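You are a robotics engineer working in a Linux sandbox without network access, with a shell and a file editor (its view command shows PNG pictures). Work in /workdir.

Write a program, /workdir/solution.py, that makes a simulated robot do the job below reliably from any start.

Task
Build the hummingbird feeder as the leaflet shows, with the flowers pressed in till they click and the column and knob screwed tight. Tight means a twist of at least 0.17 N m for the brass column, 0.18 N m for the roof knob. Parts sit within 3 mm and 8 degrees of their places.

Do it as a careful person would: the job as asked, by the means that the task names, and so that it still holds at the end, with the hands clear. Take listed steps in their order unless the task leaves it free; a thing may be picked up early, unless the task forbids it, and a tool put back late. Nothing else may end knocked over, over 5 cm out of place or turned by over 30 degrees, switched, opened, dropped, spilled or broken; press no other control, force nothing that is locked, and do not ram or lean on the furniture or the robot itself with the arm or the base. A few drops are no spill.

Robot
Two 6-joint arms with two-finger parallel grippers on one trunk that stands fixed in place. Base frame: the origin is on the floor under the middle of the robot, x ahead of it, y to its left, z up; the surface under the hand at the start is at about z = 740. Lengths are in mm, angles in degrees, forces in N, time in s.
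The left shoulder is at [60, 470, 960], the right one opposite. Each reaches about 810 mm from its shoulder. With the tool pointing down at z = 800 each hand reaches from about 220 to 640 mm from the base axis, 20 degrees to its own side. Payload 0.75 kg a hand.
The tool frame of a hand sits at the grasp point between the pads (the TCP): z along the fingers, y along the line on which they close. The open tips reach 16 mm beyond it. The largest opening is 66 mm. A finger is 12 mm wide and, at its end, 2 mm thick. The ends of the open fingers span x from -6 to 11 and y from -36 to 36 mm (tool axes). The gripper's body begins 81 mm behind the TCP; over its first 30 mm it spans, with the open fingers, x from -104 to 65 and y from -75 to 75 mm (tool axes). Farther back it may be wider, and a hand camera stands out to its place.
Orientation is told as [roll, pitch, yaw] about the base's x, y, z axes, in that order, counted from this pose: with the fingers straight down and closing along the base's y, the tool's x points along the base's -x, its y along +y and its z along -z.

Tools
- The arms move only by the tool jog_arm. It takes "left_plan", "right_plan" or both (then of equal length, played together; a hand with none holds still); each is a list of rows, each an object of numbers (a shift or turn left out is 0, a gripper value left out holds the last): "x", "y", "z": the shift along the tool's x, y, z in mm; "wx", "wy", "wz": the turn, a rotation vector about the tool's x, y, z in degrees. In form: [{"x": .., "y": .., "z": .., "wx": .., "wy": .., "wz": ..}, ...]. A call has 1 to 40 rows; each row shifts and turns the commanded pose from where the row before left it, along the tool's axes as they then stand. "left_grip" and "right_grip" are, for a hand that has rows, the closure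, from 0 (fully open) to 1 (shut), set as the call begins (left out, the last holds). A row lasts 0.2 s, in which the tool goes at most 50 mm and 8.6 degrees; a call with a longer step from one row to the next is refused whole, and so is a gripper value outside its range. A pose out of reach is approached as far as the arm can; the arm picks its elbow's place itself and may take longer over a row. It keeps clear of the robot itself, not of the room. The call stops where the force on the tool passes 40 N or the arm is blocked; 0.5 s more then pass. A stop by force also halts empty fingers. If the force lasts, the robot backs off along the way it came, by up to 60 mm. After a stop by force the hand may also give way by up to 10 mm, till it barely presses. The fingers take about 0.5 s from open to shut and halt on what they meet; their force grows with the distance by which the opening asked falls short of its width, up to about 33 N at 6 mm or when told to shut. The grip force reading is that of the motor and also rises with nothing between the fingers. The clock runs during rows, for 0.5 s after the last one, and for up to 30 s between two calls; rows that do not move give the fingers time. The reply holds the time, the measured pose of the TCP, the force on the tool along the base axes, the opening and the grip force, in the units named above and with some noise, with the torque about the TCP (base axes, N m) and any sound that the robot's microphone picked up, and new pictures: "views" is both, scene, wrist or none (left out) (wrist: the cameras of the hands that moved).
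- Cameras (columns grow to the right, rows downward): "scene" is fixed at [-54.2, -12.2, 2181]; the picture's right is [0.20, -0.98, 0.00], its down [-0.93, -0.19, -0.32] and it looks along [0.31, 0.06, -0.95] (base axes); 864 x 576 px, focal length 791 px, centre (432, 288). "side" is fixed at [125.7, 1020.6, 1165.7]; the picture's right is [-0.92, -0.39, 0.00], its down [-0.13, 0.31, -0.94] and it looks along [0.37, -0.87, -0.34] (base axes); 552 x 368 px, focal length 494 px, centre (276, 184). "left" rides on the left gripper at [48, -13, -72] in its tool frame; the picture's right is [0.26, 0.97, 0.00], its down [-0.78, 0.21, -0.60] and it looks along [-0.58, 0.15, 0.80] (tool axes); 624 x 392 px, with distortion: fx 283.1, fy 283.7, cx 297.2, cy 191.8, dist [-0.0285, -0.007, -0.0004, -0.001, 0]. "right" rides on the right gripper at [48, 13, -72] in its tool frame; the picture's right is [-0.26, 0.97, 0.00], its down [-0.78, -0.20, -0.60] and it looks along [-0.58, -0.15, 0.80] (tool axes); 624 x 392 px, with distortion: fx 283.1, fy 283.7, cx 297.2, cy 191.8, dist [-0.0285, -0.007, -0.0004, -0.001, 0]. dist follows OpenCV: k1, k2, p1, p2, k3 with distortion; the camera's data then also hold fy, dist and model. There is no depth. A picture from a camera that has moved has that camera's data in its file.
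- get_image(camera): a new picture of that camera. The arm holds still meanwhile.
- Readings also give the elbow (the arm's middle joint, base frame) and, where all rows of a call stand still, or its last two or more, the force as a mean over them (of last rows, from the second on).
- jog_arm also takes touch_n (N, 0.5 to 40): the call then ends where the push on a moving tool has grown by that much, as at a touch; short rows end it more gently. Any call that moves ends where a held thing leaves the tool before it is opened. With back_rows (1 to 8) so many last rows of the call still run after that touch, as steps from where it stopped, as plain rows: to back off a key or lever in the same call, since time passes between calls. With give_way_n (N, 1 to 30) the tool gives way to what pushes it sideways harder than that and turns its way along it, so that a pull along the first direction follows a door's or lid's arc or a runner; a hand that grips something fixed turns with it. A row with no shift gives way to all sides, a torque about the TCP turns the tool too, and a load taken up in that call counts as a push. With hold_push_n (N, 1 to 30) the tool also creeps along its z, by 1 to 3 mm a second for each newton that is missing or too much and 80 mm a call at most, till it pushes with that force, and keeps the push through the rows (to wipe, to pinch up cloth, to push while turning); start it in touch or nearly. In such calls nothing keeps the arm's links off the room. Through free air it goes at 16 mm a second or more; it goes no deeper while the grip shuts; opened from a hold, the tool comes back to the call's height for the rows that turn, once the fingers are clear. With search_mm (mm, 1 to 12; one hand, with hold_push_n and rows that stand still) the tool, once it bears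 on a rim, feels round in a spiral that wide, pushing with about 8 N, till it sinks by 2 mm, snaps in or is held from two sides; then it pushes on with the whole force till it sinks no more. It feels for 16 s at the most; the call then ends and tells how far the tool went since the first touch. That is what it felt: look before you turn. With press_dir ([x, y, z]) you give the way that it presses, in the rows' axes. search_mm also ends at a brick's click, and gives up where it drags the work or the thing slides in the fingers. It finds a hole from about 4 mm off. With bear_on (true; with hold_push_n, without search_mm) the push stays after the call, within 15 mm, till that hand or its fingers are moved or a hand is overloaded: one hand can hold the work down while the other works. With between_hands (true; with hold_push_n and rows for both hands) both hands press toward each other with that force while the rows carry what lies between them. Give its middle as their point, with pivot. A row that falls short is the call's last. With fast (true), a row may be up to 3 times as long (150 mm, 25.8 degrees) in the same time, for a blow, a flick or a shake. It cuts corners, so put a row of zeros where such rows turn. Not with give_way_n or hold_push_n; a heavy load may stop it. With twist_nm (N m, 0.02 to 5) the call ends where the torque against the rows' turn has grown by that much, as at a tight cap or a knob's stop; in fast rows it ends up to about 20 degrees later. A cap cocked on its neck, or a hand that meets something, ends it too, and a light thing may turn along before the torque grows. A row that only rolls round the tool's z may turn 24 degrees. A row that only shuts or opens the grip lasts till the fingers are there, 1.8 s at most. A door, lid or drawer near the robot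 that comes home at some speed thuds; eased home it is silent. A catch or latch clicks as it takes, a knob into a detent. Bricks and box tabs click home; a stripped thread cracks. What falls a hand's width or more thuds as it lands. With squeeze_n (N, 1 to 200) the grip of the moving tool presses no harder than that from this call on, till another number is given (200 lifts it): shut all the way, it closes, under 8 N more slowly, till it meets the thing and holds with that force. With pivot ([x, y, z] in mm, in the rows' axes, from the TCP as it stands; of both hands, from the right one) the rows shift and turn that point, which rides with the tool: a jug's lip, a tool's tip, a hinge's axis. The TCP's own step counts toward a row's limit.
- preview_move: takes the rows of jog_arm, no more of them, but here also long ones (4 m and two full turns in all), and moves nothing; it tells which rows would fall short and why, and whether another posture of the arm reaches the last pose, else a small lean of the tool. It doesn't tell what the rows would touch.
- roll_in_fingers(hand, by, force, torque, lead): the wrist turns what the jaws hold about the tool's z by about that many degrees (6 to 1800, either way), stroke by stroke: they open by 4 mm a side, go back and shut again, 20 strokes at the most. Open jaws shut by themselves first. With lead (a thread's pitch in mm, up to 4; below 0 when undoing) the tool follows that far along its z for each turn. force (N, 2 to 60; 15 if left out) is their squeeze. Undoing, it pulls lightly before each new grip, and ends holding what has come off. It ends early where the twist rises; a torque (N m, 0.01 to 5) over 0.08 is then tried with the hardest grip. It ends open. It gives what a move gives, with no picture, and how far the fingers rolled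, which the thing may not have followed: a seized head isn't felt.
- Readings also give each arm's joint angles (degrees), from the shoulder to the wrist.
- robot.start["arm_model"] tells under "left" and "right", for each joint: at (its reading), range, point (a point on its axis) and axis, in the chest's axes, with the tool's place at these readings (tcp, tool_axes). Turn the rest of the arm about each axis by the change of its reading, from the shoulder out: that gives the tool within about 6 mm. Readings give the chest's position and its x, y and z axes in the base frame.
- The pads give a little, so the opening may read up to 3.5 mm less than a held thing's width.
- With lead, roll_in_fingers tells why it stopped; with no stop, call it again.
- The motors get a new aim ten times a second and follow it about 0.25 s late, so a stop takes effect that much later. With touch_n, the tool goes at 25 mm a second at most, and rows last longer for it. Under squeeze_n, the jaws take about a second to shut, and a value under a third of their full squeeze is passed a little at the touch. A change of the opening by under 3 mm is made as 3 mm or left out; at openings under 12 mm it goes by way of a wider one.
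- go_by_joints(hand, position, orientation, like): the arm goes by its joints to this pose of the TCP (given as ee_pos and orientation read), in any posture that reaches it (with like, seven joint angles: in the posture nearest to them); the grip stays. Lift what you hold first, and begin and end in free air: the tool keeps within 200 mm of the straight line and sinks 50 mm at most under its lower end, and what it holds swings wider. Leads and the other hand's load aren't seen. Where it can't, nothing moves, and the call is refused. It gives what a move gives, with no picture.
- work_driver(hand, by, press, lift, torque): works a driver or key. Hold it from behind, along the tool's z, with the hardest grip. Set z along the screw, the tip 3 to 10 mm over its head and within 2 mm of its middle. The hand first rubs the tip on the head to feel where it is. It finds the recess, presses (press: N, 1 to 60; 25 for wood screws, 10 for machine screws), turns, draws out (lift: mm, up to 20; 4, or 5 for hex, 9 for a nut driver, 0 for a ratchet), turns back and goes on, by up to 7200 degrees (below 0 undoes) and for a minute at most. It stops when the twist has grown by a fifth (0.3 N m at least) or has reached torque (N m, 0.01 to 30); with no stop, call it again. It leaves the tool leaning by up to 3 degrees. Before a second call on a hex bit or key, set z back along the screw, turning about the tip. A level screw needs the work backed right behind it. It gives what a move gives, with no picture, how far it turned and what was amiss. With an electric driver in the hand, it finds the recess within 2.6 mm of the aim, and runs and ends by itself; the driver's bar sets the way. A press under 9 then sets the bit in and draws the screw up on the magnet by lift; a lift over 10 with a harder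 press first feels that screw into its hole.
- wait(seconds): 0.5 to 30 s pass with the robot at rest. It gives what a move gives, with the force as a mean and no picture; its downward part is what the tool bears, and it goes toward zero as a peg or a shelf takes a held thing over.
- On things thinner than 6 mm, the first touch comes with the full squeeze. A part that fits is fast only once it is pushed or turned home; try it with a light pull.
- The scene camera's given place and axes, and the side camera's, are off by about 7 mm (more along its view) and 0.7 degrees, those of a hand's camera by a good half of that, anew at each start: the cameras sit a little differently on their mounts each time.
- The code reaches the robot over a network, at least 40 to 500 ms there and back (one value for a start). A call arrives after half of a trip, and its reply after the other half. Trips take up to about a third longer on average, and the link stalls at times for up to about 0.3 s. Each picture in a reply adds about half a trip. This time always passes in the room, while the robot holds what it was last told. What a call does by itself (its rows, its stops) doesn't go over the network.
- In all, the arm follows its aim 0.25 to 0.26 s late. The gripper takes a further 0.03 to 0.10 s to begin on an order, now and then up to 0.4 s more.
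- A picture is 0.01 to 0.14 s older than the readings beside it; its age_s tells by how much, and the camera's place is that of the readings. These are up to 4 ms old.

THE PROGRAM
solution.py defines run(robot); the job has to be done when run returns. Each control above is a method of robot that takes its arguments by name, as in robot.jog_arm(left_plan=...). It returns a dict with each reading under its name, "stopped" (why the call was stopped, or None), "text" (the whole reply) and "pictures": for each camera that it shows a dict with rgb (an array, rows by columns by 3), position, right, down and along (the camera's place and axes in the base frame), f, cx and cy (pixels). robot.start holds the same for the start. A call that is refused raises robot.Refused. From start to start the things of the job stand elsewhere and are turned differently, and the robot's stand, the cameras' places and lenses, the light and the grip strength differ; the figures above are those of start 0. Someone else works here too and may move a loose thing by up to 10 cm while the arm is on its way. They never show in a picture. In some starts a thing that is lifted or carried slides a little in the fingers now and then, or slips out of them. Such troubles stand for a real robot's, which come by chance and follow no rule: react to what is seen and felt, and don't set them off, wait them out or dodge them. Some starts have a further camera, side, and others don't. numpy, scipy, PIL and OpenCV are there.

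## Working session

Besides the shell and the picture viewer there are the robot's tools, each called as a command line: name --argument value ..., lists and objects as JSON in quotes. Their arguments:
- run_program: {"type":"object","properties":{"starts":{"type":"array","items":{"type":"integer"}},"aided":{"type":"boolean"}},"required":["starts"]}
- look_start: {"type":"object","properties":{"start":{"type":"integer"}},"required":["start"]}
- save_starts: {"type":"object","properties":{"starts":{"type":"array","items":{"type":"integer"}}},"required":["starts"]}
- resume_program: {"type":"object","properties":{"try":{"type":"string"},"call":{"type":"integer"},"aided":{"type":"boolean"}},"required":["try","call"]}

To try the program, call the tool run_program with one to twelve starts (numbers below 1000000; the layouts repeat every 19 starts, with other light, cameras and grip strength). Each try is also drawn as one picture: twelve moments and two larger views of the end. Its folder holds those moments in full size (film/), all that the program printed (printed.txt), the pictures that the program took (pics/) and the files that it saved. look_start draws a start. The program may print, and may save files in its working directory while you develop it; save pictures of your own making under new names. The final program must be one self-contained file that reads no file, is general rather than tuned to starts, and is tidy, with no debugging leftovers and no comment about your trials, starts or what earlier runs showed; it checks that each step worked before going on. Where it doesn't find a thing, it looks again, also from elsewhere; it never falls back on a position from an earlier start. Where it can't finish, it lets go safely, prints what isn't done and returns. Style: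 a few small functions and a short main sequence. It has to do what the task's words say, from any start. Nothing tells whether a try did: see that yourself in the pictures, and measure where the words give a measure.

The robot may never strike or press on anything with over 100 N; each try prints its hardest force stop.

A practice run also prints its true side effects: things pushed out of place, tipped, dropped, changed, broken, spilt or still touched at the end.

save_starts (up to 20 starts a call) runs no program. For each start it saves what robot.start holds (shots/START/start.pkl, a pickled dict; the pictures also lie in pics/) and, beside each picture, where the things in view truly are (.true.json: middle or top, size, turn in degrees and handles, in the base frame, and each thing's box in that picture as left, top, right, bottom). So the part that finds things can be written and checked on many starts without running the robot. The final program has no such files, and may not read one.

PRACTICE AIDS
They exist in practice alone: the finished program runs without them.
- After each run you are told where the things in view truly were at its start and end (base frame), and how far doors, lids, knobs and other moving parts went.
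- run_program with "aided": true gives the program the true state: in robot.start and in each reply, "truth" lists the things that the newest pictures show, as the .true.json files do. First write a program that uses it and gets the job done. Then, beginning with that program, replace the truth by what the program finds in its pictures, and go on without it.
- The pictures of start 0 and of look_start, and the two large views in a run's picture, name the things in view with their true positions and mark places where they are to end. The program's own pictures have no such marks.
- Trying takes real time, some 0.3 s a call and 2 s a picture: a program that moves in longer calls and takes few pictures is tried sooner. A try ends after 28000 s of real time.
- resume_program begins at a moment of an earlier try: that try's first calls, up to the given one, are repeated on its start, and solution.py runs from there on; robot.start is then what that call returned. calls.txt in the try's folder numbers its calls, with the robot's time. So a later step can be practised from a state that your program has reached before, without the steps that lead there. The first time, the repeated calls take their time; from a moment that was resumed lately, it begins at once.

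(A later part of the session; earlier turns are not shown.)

```bash
cd /workdir; ls; wc -l src/*.py
```

```text
__pycache__
arm.py
core.py
devkit.py
dump.py
exp.py
geo.py
gfit.py
lib0.py
mont.py
old
pics
plot.py
runs
shots
solution.py
src
start0
sw.py
t1.py
t2.py
t3.py
t4.py
t5.py
v
  191 src/a_geometry.py
  256 src/b_vision.py
  151 src/c_arm.py
   63 src/d_parts.py
  168 src/d_search.py
  177 src/e_paths.py
  107 src/f_job.py
  154 src/g_steps.py
   45 src/h_build.py
 1312 total
```

```bash
cd /workdir; cat src/a_geometry.py src/b_vision.py src/c_arm.py
```

```text
"""Builds the hummingbird feeder with two arms. Lengths are in mm, angles in degrees, poses are 4 x 4 matrices."""
import copy
import functools
import itertools
import operator

import cv2
import numpy as np
from numpy.linalg import inv, norm
from scipy.ndimage import maximum_filter
from scipy.sparse import coo_matrix
from scipy.sparse.csgraph import connected_components
from scipy.spatial import ConvexHull, cKDTree
from scipy.spatial.transform import Rotation

TABLE = 740.0
UP = np.array([0, 0, 1.0])
HERE = np.eye(4)
DOWN = np.diag([-1.0, 1, -1, 1])
first = operator.itemgetter(0)


class Trouble(Exception):
    """A step did not work."""


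# ---------------------------------------------------------------- poses

def pose(shift=(0, 0, 0), turn=(0, 0, 0)):
    """The pose made of a shift and a rotation vector or matrix."""
    T = np.eye(4)
    T[:3, :3] = Rotation.from_rotvec(turn, degrees=True).as_matrix() if np.ndim(turn) == 1 else turn
    T[:3, 3] = shift
    return T


def spin(axis, angle):
    """The turn about the x, y or z axis."""
    i, j = {'x': (1, 2), 'y': (2, 0), 'z': (0, 1)}[axis]
    T = np.eye(4)
    T[i, i] = T[j, j] = np.cos(np.radians(angle))
    T[j, i] = np.sin(np.radians(angle))
    T[i, j] = -T[j, i]
    return T


def lift(height):
    return pose(UP * height)


def twist(T):
    """The shift and the rotation vector of a pose, as six numbers."""
    return np.r_[T[:3, 3], Rotation.from_matrix(T[:3, :3]).as_rotvec(degrees=True)]


def untwist(x):
    return pose(x[:3], x[3:])


def apply(T, points):
    return np.asarray(points) @ T[:3, :3].T + T[:3, 3]


def unit(v):
    return v / (norm(v, axis=-1, keepdims=True) + 1e-12)


def wrap(angle, period=360):
    return (angle + period / 2) % period - period / 2


def bearing(v):
    return np.degrees(np.arctan2(v[1], v[0]))


def lean(T):
    """The angle between a pose's z axis and the vertical."""
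    return np.degrees(np.arccos(np.clip(T[2, 2], -1, 1)))


def between(A, B, step=10.0):
    """Poses along the straight way from A to B."""
    x = twist(inv(A) @ B)
    n = int(max(norm(x[:3]) / step, norm(x[3:]) / 4)) + 1
    return [A @ untwist(x * k / n) for k in range(1, n + 1)]


# ---------------------------------------------------------------- shapes

def ring(radius, z, n, at=(0, 0)):
    a = (np.arange(n) + .5) * 2 * np.pi / n
    return np.c_[at[0] + radius * np.cos(a), at[1] + radius * np.sin(a), np.full(n, float(z))]


def line(a, b, n):
    """Points of a straight edge, each with its direction."""
    return np.c_[a + np.outer((np.arange(n) + .5) / n, b - a), np.tile(unit(b - a), (n, 1))]


class Lump:
    """A convex body, perhaps with a hole, that hides what lies behind it."""

    def __init__(self, corners, hole=None):
        planes = ConvexHull(corners).equations
        self.planes = planes[np.unique(planes.round(4), axis=0, return_index=True)[1]]
        self.hole = hole
        self.fixed = np.zeros((0, 6))

    def edges(self, eye):
        return self.fixed

    def span(self, points, rays, grow):
        """How far along each ray it enters and leaves the body."""
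        room = grow - (points @ self.planes[:, :3].T + self.planes[:, 3])
        rate = rays @ self.planes[:, :3].T
        t = room / np.where(np.abs(rate) < 1e-9, 1e-9, rate)
        return np.where(rate <= -1e-9, t, -1e9).max(1), np.where(rate > -1e-9, t, 1e9).min(1)


class Solid(Lump):
    """An upright cone or prism. `show` names the edges to look for: bottom rim, top rim, walls."""

    def __init__(self, r0, z0, r1, z1, show='btw', sides=0, at=(0, 0), hole=None):
        self.ends, self.at, self.contour = ((r0, z0), (r1, z1)), np.array(at, float), 'w' in show and not sides
        corner = 1 / np.cos(np.pi / sides) if sides else 1
        low, high = (ring(r * corner, z, sides or 24, at) for r, z in self.ends)
        super().__init__(np.r_[low, high], hole)
        edges = [self.fixed] + ([hole.fixed] if hole else [])
        for rim, corners, (r, z) in zip('bt', (low, high), self.ends):
            if rim in show and sides:
                edges += [line(a, b, 2 + int(norm(a - b) / 6)) for a, b in zip(corners, np.roll(corners, 1, 0))]
            elif rim in show:
                n = 10 + int(r * .7)
                edges.append(np.c_[ring(r, z, n, at), np.cross(UP, ring(1, 0, n))])
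        if 'w' in show and sides:
            edges += [line(a, b, 2 + int(norm(a - b) / 7)) for a, b in zip(low, high)]
        self.fixed = np.concatenate(edges)
        profile = [(r0, z0), (r1, z1)] + [(0, z1)] * ('t' in show and not hole)
        self.skin = np.concatenate([ring(r, z, 3 + int(r * .9), at) for a, b in zip(profile, profile[1:])
                                    for r, z in np.linspace(a, b, 2 + int(norm(np.subtract(a, b)) / 9))])
        self.core = ring((r0 + r1) / 4 + (hole.ends[0][0] / 2 if hole else 0), (z0 + z1) / 2, 2 + int(r0 / 3), at)

    def edges(self, eye):
        (r0, z0), (r1, z1) = self.ends
        away = eye[:2] - self.at
        cos = (r0 + (r1 - r0) * (eye[2] - z0) / (z1 - z0)) / (norm(away) + 1e-9)
        if not self.contour or abs(cos) >= 1:
            return self.fixed
        sides = [np.array([np.cos(a), np.sin(a)]) for a in np.radians(bearing(away)) + np.arccos(cos) * np.array([-1, 1])]
        return np.concatenate([self.fixed] + [line(np.r_[self.at + r0 * u, z0], np.r_[self.at + r1 * u, z1], 6) for u in sides])


class Placed:
    """A solid at a pose within a larger shape."""

    def __init__(self, solid, T):
        self.solid, self.pose, self.back = solid, T, inv(T)
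        self.hole = solid.hole and Placed(solid.hole, T)
        self.skin, self.core = apply(T, solid.skin), apply(T, solid.core)

    def edges(self, eye):
        edges = self.solid.edges(apply(self.back, eye))
        return np.c_[apply(self.pose, edges[:, :3]), edges[:, 3:] @ self.back[:3, :3]]

    def span(self, points, rays, grow):
        return self.solid.span(apply(self.back, points), rays @ self.pose[:3, :3], grow)


def hidden(solids, points, eye, grow=-.2):
    """Which points the solids hide from the eye."""
    far = norm(eye - points, axis=1)
    rays = (eye - points) / far[:, None]
    out = np.zeros(len(points), bool)
    for solid in solids:
        enter, leave = solid.span(points, rays, grow)
        enter, leave = np.maximum(enter, .3), np.minimum(leave, far)
        hit = enter < leave
        if solid.hole:
            first, last = solid.hole.span(points, rays, .3 - min(grow, 0))
            hit &= (enter < first) | (leave > last)
        out |= hit
    return out


FINGER = [[(8, 0, 16), (8, 2, 16), (-1, 0, 16), (-1, 2, 16), (19.5, 5.5, -40), (19.5, 26.5, -40), (-29, 7.6, -62), (-29, 30, -62)],
          [(x, y, z) for x, z in ((20, -40), (27, -44), (31, -51), (31, -58), (22, -80), (-20, -80), (-20, -60)) for y in (6.5, 36)]]
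FINGER_EDGES = [((8.46, 2.74, 14), (16.35, 19.67, -25), 14), ((7.5, 0, 15.8), (0, -.1, 15.4), 4), ((-2.54, .17, 12), (-23.08, 5.91, -45), 14)]


def both_fingers(points, width):
    return [(np.array(points) + [0, width / 2, 0]) * [1, side, 1] for side in (-1, 1)]
from a_geometry import *  # BUILD


# ---------------------------------------------------------------- pictures

def camera_pose(picture):
    axes = np.array([picture['right'], picture['down'], picture['along']]).T
    return pose(picture['position'], Rotation.from_matrix(axes).as_matrix())


class View:
    """A picture of a hand's camera, freed of distortion, with the joint readings that go with it."""

    def __init__(self, arm, picture):
        self.focal, self.middle = np.array([picture['f'], picture['fy']]), np.array([picture['cx'], picture['cy']])
        self.size = np.array(picture['rgb'].shape[1::-1])
        self.lens = K = np.r_[np.c_[np.diag(self.focal), self.middle], [UP]]
        maps = cv2.initUndistortRectifyMap(K, np.array(picture['dist'], float), None, K, self.size.tolist(), cv2.CV_32F)
        self.rgb = cv2.remap(picture['rgb'], *maps, cv2.INTER_CUBIC, borderMode=cv2.BORDER_REPLICATE)
        self.tone = cv2.GaussianBlur(np.sqrt(self.rgb.astype(np.float32) * 255), (0, 0), .6)
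        self.arm, self.q = arm, backward(arm.shoulder, camera_pose(picture) @ inv(arm.stated_mount), arm.q)
        self.fingers = [Lump(c) for piece in FINGER for c in both_fingers(piece, arm.width)]
        self.others = []
        self.locate()

    def locate(self):
        self.tool = self.arm.tool(self.q)
        self.camera = self.tool @ self.arm.mount()
        self.eye = self.camera[:3, 3]

    def project(self, points):
        p = (points - self.eye) @ self.camera[:3, :3]
        return p[..., :2] / np.maximum(p[..., 2:], 1) * self.focal + self.middle

    def rays(self, pixels):
        """Directions in the camera's own axes."""
        return unit(np.c_[(pixels - self.middle) / self.focal, np.ones(len(pixels))])

    def sees(self, points, blockers=()):
        pixels = self.project(points)
        free = ((pixels > 4) & (pixels < self.size - 5)).all(1)
        for solids, T in [(self.fingers, self.tool), *self.others, *blockers]:
            free[free] = ~hidden(solids, apply(inv(T), points[free]), apply(inv(T), self.eye), grow=1.)
        return free

    def clear(self):
        """1 for the pixels that the hands don't cover, else 0."""
        pixels = np.stack(np.meshgrid(*(np.arange(2., n, 4) for n in self.size)), -1)
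        free = self.sees(apply(self.camera, 300 * self.rays(pixels.reshape(-1, 2)))).reshape(pixels.shape[:2])
        return cv2.erode(cv2.resize(np.float32(free), self.size.tolist(), interpolation=cv2.INTER_NEAREST), np.ones((9, 9)))

    def outline(self, solids, T, blockers=()):
        """The visible edge points of a shape at a pose, with their pixels and their normals in the picture."""
        eye = apply(inv(T), self.eye)
        edges = np.concatenate([solid.edges(eye) for solid in solids])
        edges = edges[~hidden(solids, edges[:, :3], eye)]
        edges = edges[self.sees(apply(T, edges[:, :3]), blockers)]
        pixels, normals = self.normals(edges, T)
        apart = np.unique(pixels // 4 @ [1, 1000], return_index=True)[1]
        return edges[apart, :3], pixels[apart], normals[apart]

    def normals(self, edges, T):
        pixels = self.project(apply(T, edges[:, :3]))
        along = unit(self.project(apply(T, edges[:, :3] + .1 * edges[:, 3:])) - pixels)
        return pixels, np.c_[-along[:, 1], along[:, 0]]

    def slopes(self, pixels, normals, reach):
        """Steps along each normal, and how fast the picture changes at each of them."""
        steps = np.arange(-np.ceil(reach) - 1, np.ceil(reach) + 1.01, .5)
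        grid = pixels[:, None] + steps[:, None] * normals[:, None]
        profile = sum(sample(self.tone, grid + k * normals[:, None, ::-1] * [1, -1]) for k in (-1, 0, 1)) / 3
        return steps[1:-1], norm(profile[:, 2:] - profile[:, :-2], axis=2)

    def nearest_edges(self, pixels, normals, sigma):
        """How far along each normal the likeliest edge of the picture lies, and a weight from 0 to 1."""
        steps, slope = self.slopes(pixels, normals, 2.5 * sigma)
        a, b, c = slope[:, :-2], slope[:, 1:-1], slope[:, 2:]
        peak = (b >= a) & (b > c)
        offset = steps[1:-1] + .25 * (a - c) / np.minimum(a - 2 * b + c, -1e-6) * peak
        weight = peak * b ** 2 / (b ** 2 + 36) * np.exp(-.5 * (offset / sigma) ** 2)
        best = np.arange(len(pixels)), weight.argmax(1)
        return offset[best], weight[best]

    def rates(self, points, pixels, normals, T, nudges):
        """How far each edge point moves along its normal when the shape's pose is nudged."""
        return np.array([((self.project(apply(T @ untwist(.01 * x), points)) - pixels) * normals).sum(1) / .01 for x in nudges]).T


def sample(image, pixels):
    return cv2.remap(image, pixels.astype(np.float32), None, cv2.INTER_LINEAR, borderMode=cv2.BORDER_REPLICATE)


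def slide(solids, guess, shots, reach, blockers=()):
    """Tries every level shift of a shape within reach; returns the pose that meets the most edges, and its score."""
    shifts = np.array(list(itertools.product(np.linspace(-reach, reach, 21), repeat=2)))
    score, count = np.zeros(len(shifts)), 5
    for view, carrier in shots:
        points, pixels, normals = view.outline(solids, carrier @ guess, blockers)
        if len(points):
            level = np.c_[guess[:2, :3], np.zeros((2, 3))]
            moves = view.rates(points, pixels, normals, carrier @ guess, level) @ shifts.T
            steps, slope = view.slopes(pixels, normals, min(60, np.abs(moves).max()))
            index = np.clip(np.rint(2 * (moves - steps[0])).astype(int), 0, len(steps) - 1)
            score += np.take_along_axis(slope / (slope + 10), index, 1).sum(0)
            count += len(points)
    return pose([*shifts[score.argmax()], 0]) @ guess, score.max() / count


def align(solids, guess, shots, spread, sigmas, blockers=()):
    """Moves a shape until its edges lie on those of the pictures; returns its pose and the share of edges that match.

    A shot is a view and the pose of what carries the shape in it. `spread` tells how far off the guess may be.
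    """
    x, spread = np.zeros(6), np.array(spread, float)
    for sigma in sigmas:
        T, rows = guess @ untwist(x), [np.zeros((0, 8))]
        for view, carrier in shots:
            points, pixels, normals = view.outline(solids, carrier @ T, blockers)
            if len(points):
                rates = view.rates(points, pixels, normals, carrier @ T, np.eye(6))
                rows.append(np.column_stack([rates, *view.nearest_edges(pixels, normals, sigma)]))
        rows = np.concatenate(rows)
        rates, offset, weight = rows[:, :6], rows[:, 6], rows[:, 7]
        weighted = rates.T * weight / sigma ** 2
        step = np.linalg.solve(weighted @ rates + np.diag(spread ** -2), weighted @ offset - x / spread ** 2)
        x = twist(untwist(x) @ untwist(step))
    return guess @ untwist(x), weight.sum() / (len(weight) + 5)


# ---------------------------------------------------------------- calibration

ERROR_SPREAD = np.array([1.2, .4, .4, 3.5, 2, 3] + [4, 4, 4, .35, .35, .35] + [3, 3, 3])


def features(view):
    """Directions and descriptors of a picture's distinct spots."""
    keys, marks = cv2.SIFT_create(contrastThreshold=.02).detectAndCompute(cv2.cvtColor(view.rgb, cv2.COLOR_RGB2GRAY), None)
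    rays, mount = view.rays(np.array([key.pt for key in keys]) - .25), view.arm.mount()
    free = ~hidden(view.fingers, apply(mount, 300 * rays), mount[:3, 3], grow=4)
    return rays[free], np.sqrt(marks / marks.sum(1, keepdims=True))[free]


def matches(a, b):
    likeness = a @ b.T
    best, (second, first) = likeness.argmax(1), np.partition(likeness, -2, axis=1)[:, -2:].T
    good = np.flatnonzero((likeness.argmax(0)[best] == np.arange(len(a))) & (1 - first < .6 * (1 - second)))
    return np.c_[good, best[good]]


def descend(residuals, x, spread, scales):
    """Robust least squares, with x drawn toward zero as its spread tells."""
    for scale in scales:
        r = residuals(x)
        rates = np.array([residuals(x + .01 * e) - r for e in np.eye(len(x))]) / .01
        weighted = rates / (scale ** 2 + r ** 2)
        x = x - np.linalg.solve(weighted @ rates.T + np.diag(spread ** -2), weighted @ r + x / spread ** 2)
    return x


def find_fingers(arm, views):
    """Sets a camera's mount by the open fingers, which all its views share; gives their misfit as a function of its errors."""
    still = copy.copy(views[0])
    still.tone = np.median([view.tone for view in views], 0)
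    edges = np.concatenate([line(*ends, n) for a, b, n in FINGER_EDGES for ends in both_fingers([a, b], 66)])

    def seen(errors):
        still.camera = arm.stated_mount @ untwist(errors)
        still.eye = still.camera[:3, 3]
        return still.normals(edges, HERE)

    normals = seen(np.zeros(6))[1]
    shifts = np.array(list(itertools.product(np.arange(-17, 17.1, .8), np.arange(-17, 17.1, .8), np.arange(-15, 16, 3))))
    pixels = still.project(edges[:, :3] - (shifts @ arm.stated_mount[:3, :3].T)[:, None])
    contrast = norm(sample(still.tone, pixels + 3 * normals) - sample(still.tone, pixels - 3 * normals), axis=2)
    errors = np.r_[shifts[np.minimum(contrast, 120).sum(1).argmax()], 0, 0, 0]
    for sigma in (3, 2, 1.5, 1, 1, 1):
        pixels, normals = seen(errors)
        offset, weight = still.nearest_edges(pixels, normals, sigma)
        misfit = lambda e: (((seen(e)[0] - pixels) * normals).sum(1) - offset) * np.sqrt(weight)
        errors = descend(misfit, errors, ERROR_SPREAD[6:12], [sigma])
    arm.errors[6:12] = errors
    return misfit


def calibrate(arms, views):
    """Finds the errors of the joint readings, camera mounts and shoulders from spots that several pictures share."""
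    misfits = [find_fingers(arm, [view for view in views if view.arm is arm]) for arm in arms]
    rays, marks = zip(*map(features, views))
    begins = np.cumsum([0] + [len(r) for r in rays])
    rays, owner = np.concatenate(rays), np.repeat(np.arange(len(views)), np.diff(begins))
    pairs = (matches(marks[i], marks[j]) + begins[[i, j]] for i, j in itertools.combinations(range(len(views)), 2))
    pairs = np.concatenate([p for p in pairs if len(p) >= 15])

    def sight(x):
        for arm, errors in zip(arms, x.reshape(2, -1)):
            arm.errors = errors
        cameras = np.array([view.arm.tool(view.q) @ view.arm.mount() for view in views])[owner]
        return cameras[:, :3, 3], np.einsum('nij,nj->ni', cameras[:, :3, :3], rays)

    def pair_gaps(x):
        eyes, lines = sight(x)
        a, b = (np.cross(eyes[pairs[:, 1]] - eyes[pairs[:, 0]], lines[k]) for k in pairs.T)
        return views[0].focal[0] * (a * lines[pairs[:, 1]]).sum(1) / np.sqrt((a * a + b * b).sum(1))

    def track_gaps(x):
        eyes, lines = (a[used] for a in sight(x))
        across = np.eye(3) - lines[:, :, None] * lines[:, None]
        spots = np.linalg.solve((gather @ across.reshape(-1, 9)).reshape(-1, 3, 3) + 1e-9 * np.eye(3),
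                                (gather @ np.einsum('nij,nj->ni', across, eyes))[..., None])[..., 0]
        return views[0].focal[0] * np.cross(unit(spots[track] - eyes), lines).ravel()

    def with_fingers(gaps):
        return lambda x: np.concatenate([gaps(x)] + [misfit(e[6:12]) for misfit, e in zip(misfits, x.reshape(2, -1))])

    spread = np.tile(ERROR_SPREAD, 2)
    x = descend(with_fingers(pair_gaps), np.concatenate([arm.errors for arm in arms]), spread, np.repeat([30, 20, 12, 8, 5, 3, 2, 1], 2))
    good = pairs[np.abs(pair_gaps(x)) < 1]
    label = connected_components(coo_matrix((np.ones(len(good)), good.T), (len(rays),) * 2), directed=False)[1]
    used = np.flatnonzero(np.bincount(label)[label] >= 3)
    track = np.unique(label[used], return_inverse=True)[1]
    gather = coo_matrix((np.ones(len(used)), (track, np.arange(len(used))))).tocsr()
    gaps = track_gaps(descend(with_fingers(track_gaps), x, spread, [.5] * 5))
    for view in views:
        view.locate()
    print('calibration', len(pairs), len(good), len(used), np.median(np.abs(gaps)).round(3))  # DEV
    return len(good) > .25 * len(pairs) and np.median(np.abs(gaps)) < .3


# ---------------------------------------------------------------- the arms' geometry

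ELBOW, FOREARM, HAND = np.array([59.55, 0, 300]), 300.0, 199.8
STRETCH = norm(ELBOW) + FOREARM
LOWEST, HIGHEST = np.array([-170, -100, 5, -170, -100, -170]), np.array([170, 67, 173, 170, 121, 170])


def forward(shoulder, q):
    elbow = pose(shoulder, HERE[:3, :3]) @ spin('z', q[0]) @ spin('y', q[1]) @ pose(ELBOW, HERE[:3, :3])
    T = elbow @ spin('y', q[2])
    T[:3, 3] += FOREARM * T[:3, 2]
    T = T @ spin('z', q[3]) @ spin('y', q[4]) @ spin('z', q[5])
    T[:3, 3] += HAND * T[:3, 2]
    return T


def backward(shoulder, T, near):
    """The joint angles for a pose of the tool, with the wrist turned the way that is nearest to `near`."""
    wrist = T[:3, 3] - HAND * T[:3, 2] - shoulder
    far, upper, rake = norm(wrist), norm(ELBOW), np.arctan2(ELBOW[0], ELBOW[2])
    raised = np.arccos(min(1, (upper ** 2 + far ** 2 - FOREARM ** 2) / (2 * upper * far)))
    bent = np.arccos(min(1, (far ** 2 - upper ** 2 - FOREARM ** 2) / (2 * upper * FOREARM)))
    q = np.r_[bearing(wrist), np.degrees([np.arccos(wrist[2] / far) - raised - rake, bent + rake])]
    M = (spin('z', q[0]) @ spin('y', q[1] + q[2])).T @ T
    q = np.r_[q, bearing(M[:, 2]), lean(M), bearing(M[2, :2] * [-1, 1])]
    flipped = wrap(q * [1, 1, 1, 1, -1, 1] + [0, 0, 0, 180, 0, 180])
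    return min(q, flipped, key=lambda option: np.abs(option - near)[3:5].sum())
from b_vision import *  # BUILD


# ---------------------------------------------------------------- moving an arm

FINE = np.array([.04, .06, .06, .15, .1, .3])  # joint errors too small to chase
OPEN = 66.0
PAD = pose([3.5, 0, 8])  # the middle of the gripping pads, in the tool's frame


def box(xs, ys, zs):
    axes = [np.linspace(low, high, 2 + int((high - low) / 22)) for low, high in (xs, ys, zs)]
    return np.array(list(itertools.product(*axes)))


BODY = np.concatenate([box((-30, 34), (-75, 75), (-130, -81)), box((-104, -30), (-25, 25), (-160, -100)),
                       box((34, 68), (-22, 22), (-100, -70)), box((-30, 30), (-35, 35), (-230, -130))])
FINGER_POINTS = np.concatenate([line(np.array(FINGER[0][k], float), np.array(FINGER[0][k + 4], float), 8)[:, :3] for k in range(4)]
                               + [line(np.array([3.5, 2, 16]), np.array([-5, 28, -50]), 8)[:, :3], *FINGER])


class Arm:
    """One arm: where it truly is, and commands that allow for its joints' friction."""

    def __init__(self, robot, side):
        self.robot, self.side, self.other = robot, side, None
        self.shoulder = np.array([60, 470 if side == 'left' else -470, 960.])
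        self.errors = np.zeros(15)  # of the six joints, the camera's mount and the shoulder's place
        self.q = self.aim = np.array([0, 0, 90, 0, 90, 0.])
        self.slack = np.zeros(6)
        self.read(robot.start)
        self.forget_aim()
        self.stated_mount = inv(forward(self.shoulder, self.q)) @ camera_pose(robot.start['pictures'][side])
        self.load = self.hold = None  # the part in the hand and its pose in the tool's frame

    def tool(self, q=None):
        return forward(self.shoulder + self.errors[12:], (self.q if q is None else q) + self.errors[:6])

    def mount(self):
        return self.stated_mount @ untwist(self.errors[6:12])

    def solve(self, T, near=None):
        return backward(self.shoulder + self.errors[12:], T, self.q if near is None else near) - self.errors[:6]

    def reach_left(self, T):
        return STRETCH - norm(T[:3, 3] - HAND * T[:3, 2] - self.shoulder - self.errors[12:])

    def friction(self, q):
        """How far each joint trails its command."""
        return np.array([.2, max(.4, .003 * (norm(forward(0 * UP, q)[:2, 3]) - 120)), .3, .2, .25, .25])

    def read(self, reply):
        turn = Rotation.from_euler('xyz', reply[self.side + '_orientation'], degrees=True).as_matrix()
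        rough = np.delete(reply[self.side + '_joint angles'], 2) * np.where([1, 0, 0, 1, 0, 1], -np.sign(self.shoulder[1]), 1)
        q = backward(self.shoulder, pose(reply[self.side + '_ee_pos'], turn) @ DOWN, rough)
        self.slack, self.q = np.clip(self.slack - (q - self.q), -self.friction(q), self.friction(q)), q
        self.width, self.reply = reply[self.side + '_width'], reply

    def call(self, control, **options):
        reply = getattr(self.robot, control)(**options)
        if self.side + '_ee_pos' in reply:
            self.read(reply)
            self.other.read(reply)
        return reply

    def forget_aim(self):
        """To be called when the robot has set the command to where the hand is."""
        self.aim, self.slack = self.q, np.zeros(6)

    def rows_to(self, aim):
        """The rows that take the command to these joint angles."""
        A, B = forward(self.shoulder, self.aim), forward(self.shoulder, aim)
        x = twist(inv(A) @ B)
        n = 1 + int(max(norm(x[:3]) / 45, norm(x[3:]) / 8))
        stops = [untwist(x * k / n) for k in range(n + 1)]
        self.aim, self.slack = aim, self.slack + aim - self.aim
        return [dict(zip(('x', 'y', 'z', 'wx', 'wy', 'wz'), twist(inv(C) @ D).tolist())) for C, D in zip(stops, stops[1:])]

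    def rows(self, goals, gain=1.0):
        """The rows that take the joints through these angles, each command leading its goal by the friction."""
        rows, last, lead, sag = [], self.q, self.slack, self.aim - self.q - self.slack
        for goal in goals:
            way = goal - last
            needed = .8 * self.friction(goal) * np.tanh(way / FINE)
            lead = np.where((np.abs(way) > FINE) & (lead * np.sign(way) > np.abs(needed)), lead, needed)
            rows += self.rows_to(last + gain * way + sag + lead)
            last = goal
        return rows

    def push(self, shift=(0, 0, 0), turn=(0, 0, 0), step=10.0, **options):
        """Shifts and turns the command in the base's axes, however the hand follows."""
        A = self.tool(self.aim)
        B = pose(A[:3, 3] + shift, turn) @ pose(turn=A[:3, :3])
        return self.jog([row for T in between(A, B, step) for row in self.rows_to(self.solve(T, self.aim))], **options)

    def jog(self, rows, opening=None, **options):
        """Plays rows."""
        if opening is not None:
            options[self.side + '_grip'] = float(np.clip(1 - opening / OPEN, 0, 1))
        for k in range(0, len(rows), 40):
            reply = self.call('jog_arm', **{self.side + '_plan': rows[k:k + 40]}, **options)
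            if reply['stopped'] or 'short' in reply['text'] or 'hold_push_n' in options:
                self.robot.remarks(reply) and print('  jog:', self.side, self.robot.remarks(reply)[:260])  # DEV
                self.forget_aim()
            if reply['stopped'] and not {'twist_nm', 'touch_n'} & set(options):
                raise Trouble(f"the {self.side} hand was stopped: {reply['stopped']}")

    def move(self, T, step=30.0, **options):
        """Goes straight to a pose of the tool."""
        goals = [self.q]
        for P in between(self.tool(), T, step):
            goals.append(self.solve(P, goals[-1]))
        return self.jog(self.rows(goals[1:]), **options)

    def tip(self, T):
        """Where the load's origin, or else the middle of the pads, is with the tool at T."""
        return (T @ (self.hold if self.load else PAD))[:3, 3]

    def miss(self, T):
        """The shift of the tip and the turn, in the base's axes, by which the tool is off a pose."""
        now = self.tool()
        return np.r_[self.tip(now) - self.tip(T), twist(now @ inv(T))[3:]]

    def settle(self, T, across=.8, height=2.0, tries=6):
        """Corrects until the tip is this near to its place, or until something is in the way; returns the miss."""
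        start = self.tool(self.aim)[:3, 3] - self.tool()[:3, 3]
        for _ in range(tries):
            miss = self.miss(T)
            near = norm(miss[:2]) < across and abs(miss[2]) < height and norm(miss[3:]) < across + .3
            if near or norm(self.tool(self.aim)[:3, 3] - self.tool()[:3, 3] - start) > 22 and norm(miss[:3]) > 2:
                break
            self.jog(self.rows([self.solve(T)], gain=.75))
        return self.miss(T)[:3]

    def grip(self, opening, **options):
        self.jog([{}], opening=opening, **options)

    def look(self):
        view = View(self, self.call('get_image', camera=self.side)['pictures'][self.side])
        view.others = [([Lump(c) for piece in FINGER for c in both_fingers(piece, self.other.width)] + [Lump(BODY)], self.other.tool())]
        return view

    def points(self, q, fingers=True):
        """Points all over the forearm and the hand, with its fingers and its load, in the base frame."""
        T = self.tool(q)
        elbow = self.shoulder + apply(spin('z', q[0]) @ spin('y', q[1]), ELBOW)
        points = [apply(T, BODY), line(elbow, apply(T, -HAND * UP), 8)[:, :3] - 25 * UP]
        if fingers:
            points += [apply(T, np.concatenate(both_fingers(FINGER_POINTS, self.width)))]
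            points += [apply(T @ self.hold, self.load.kind.skin)] if self.load else []
        return np.concatenate(points)
```

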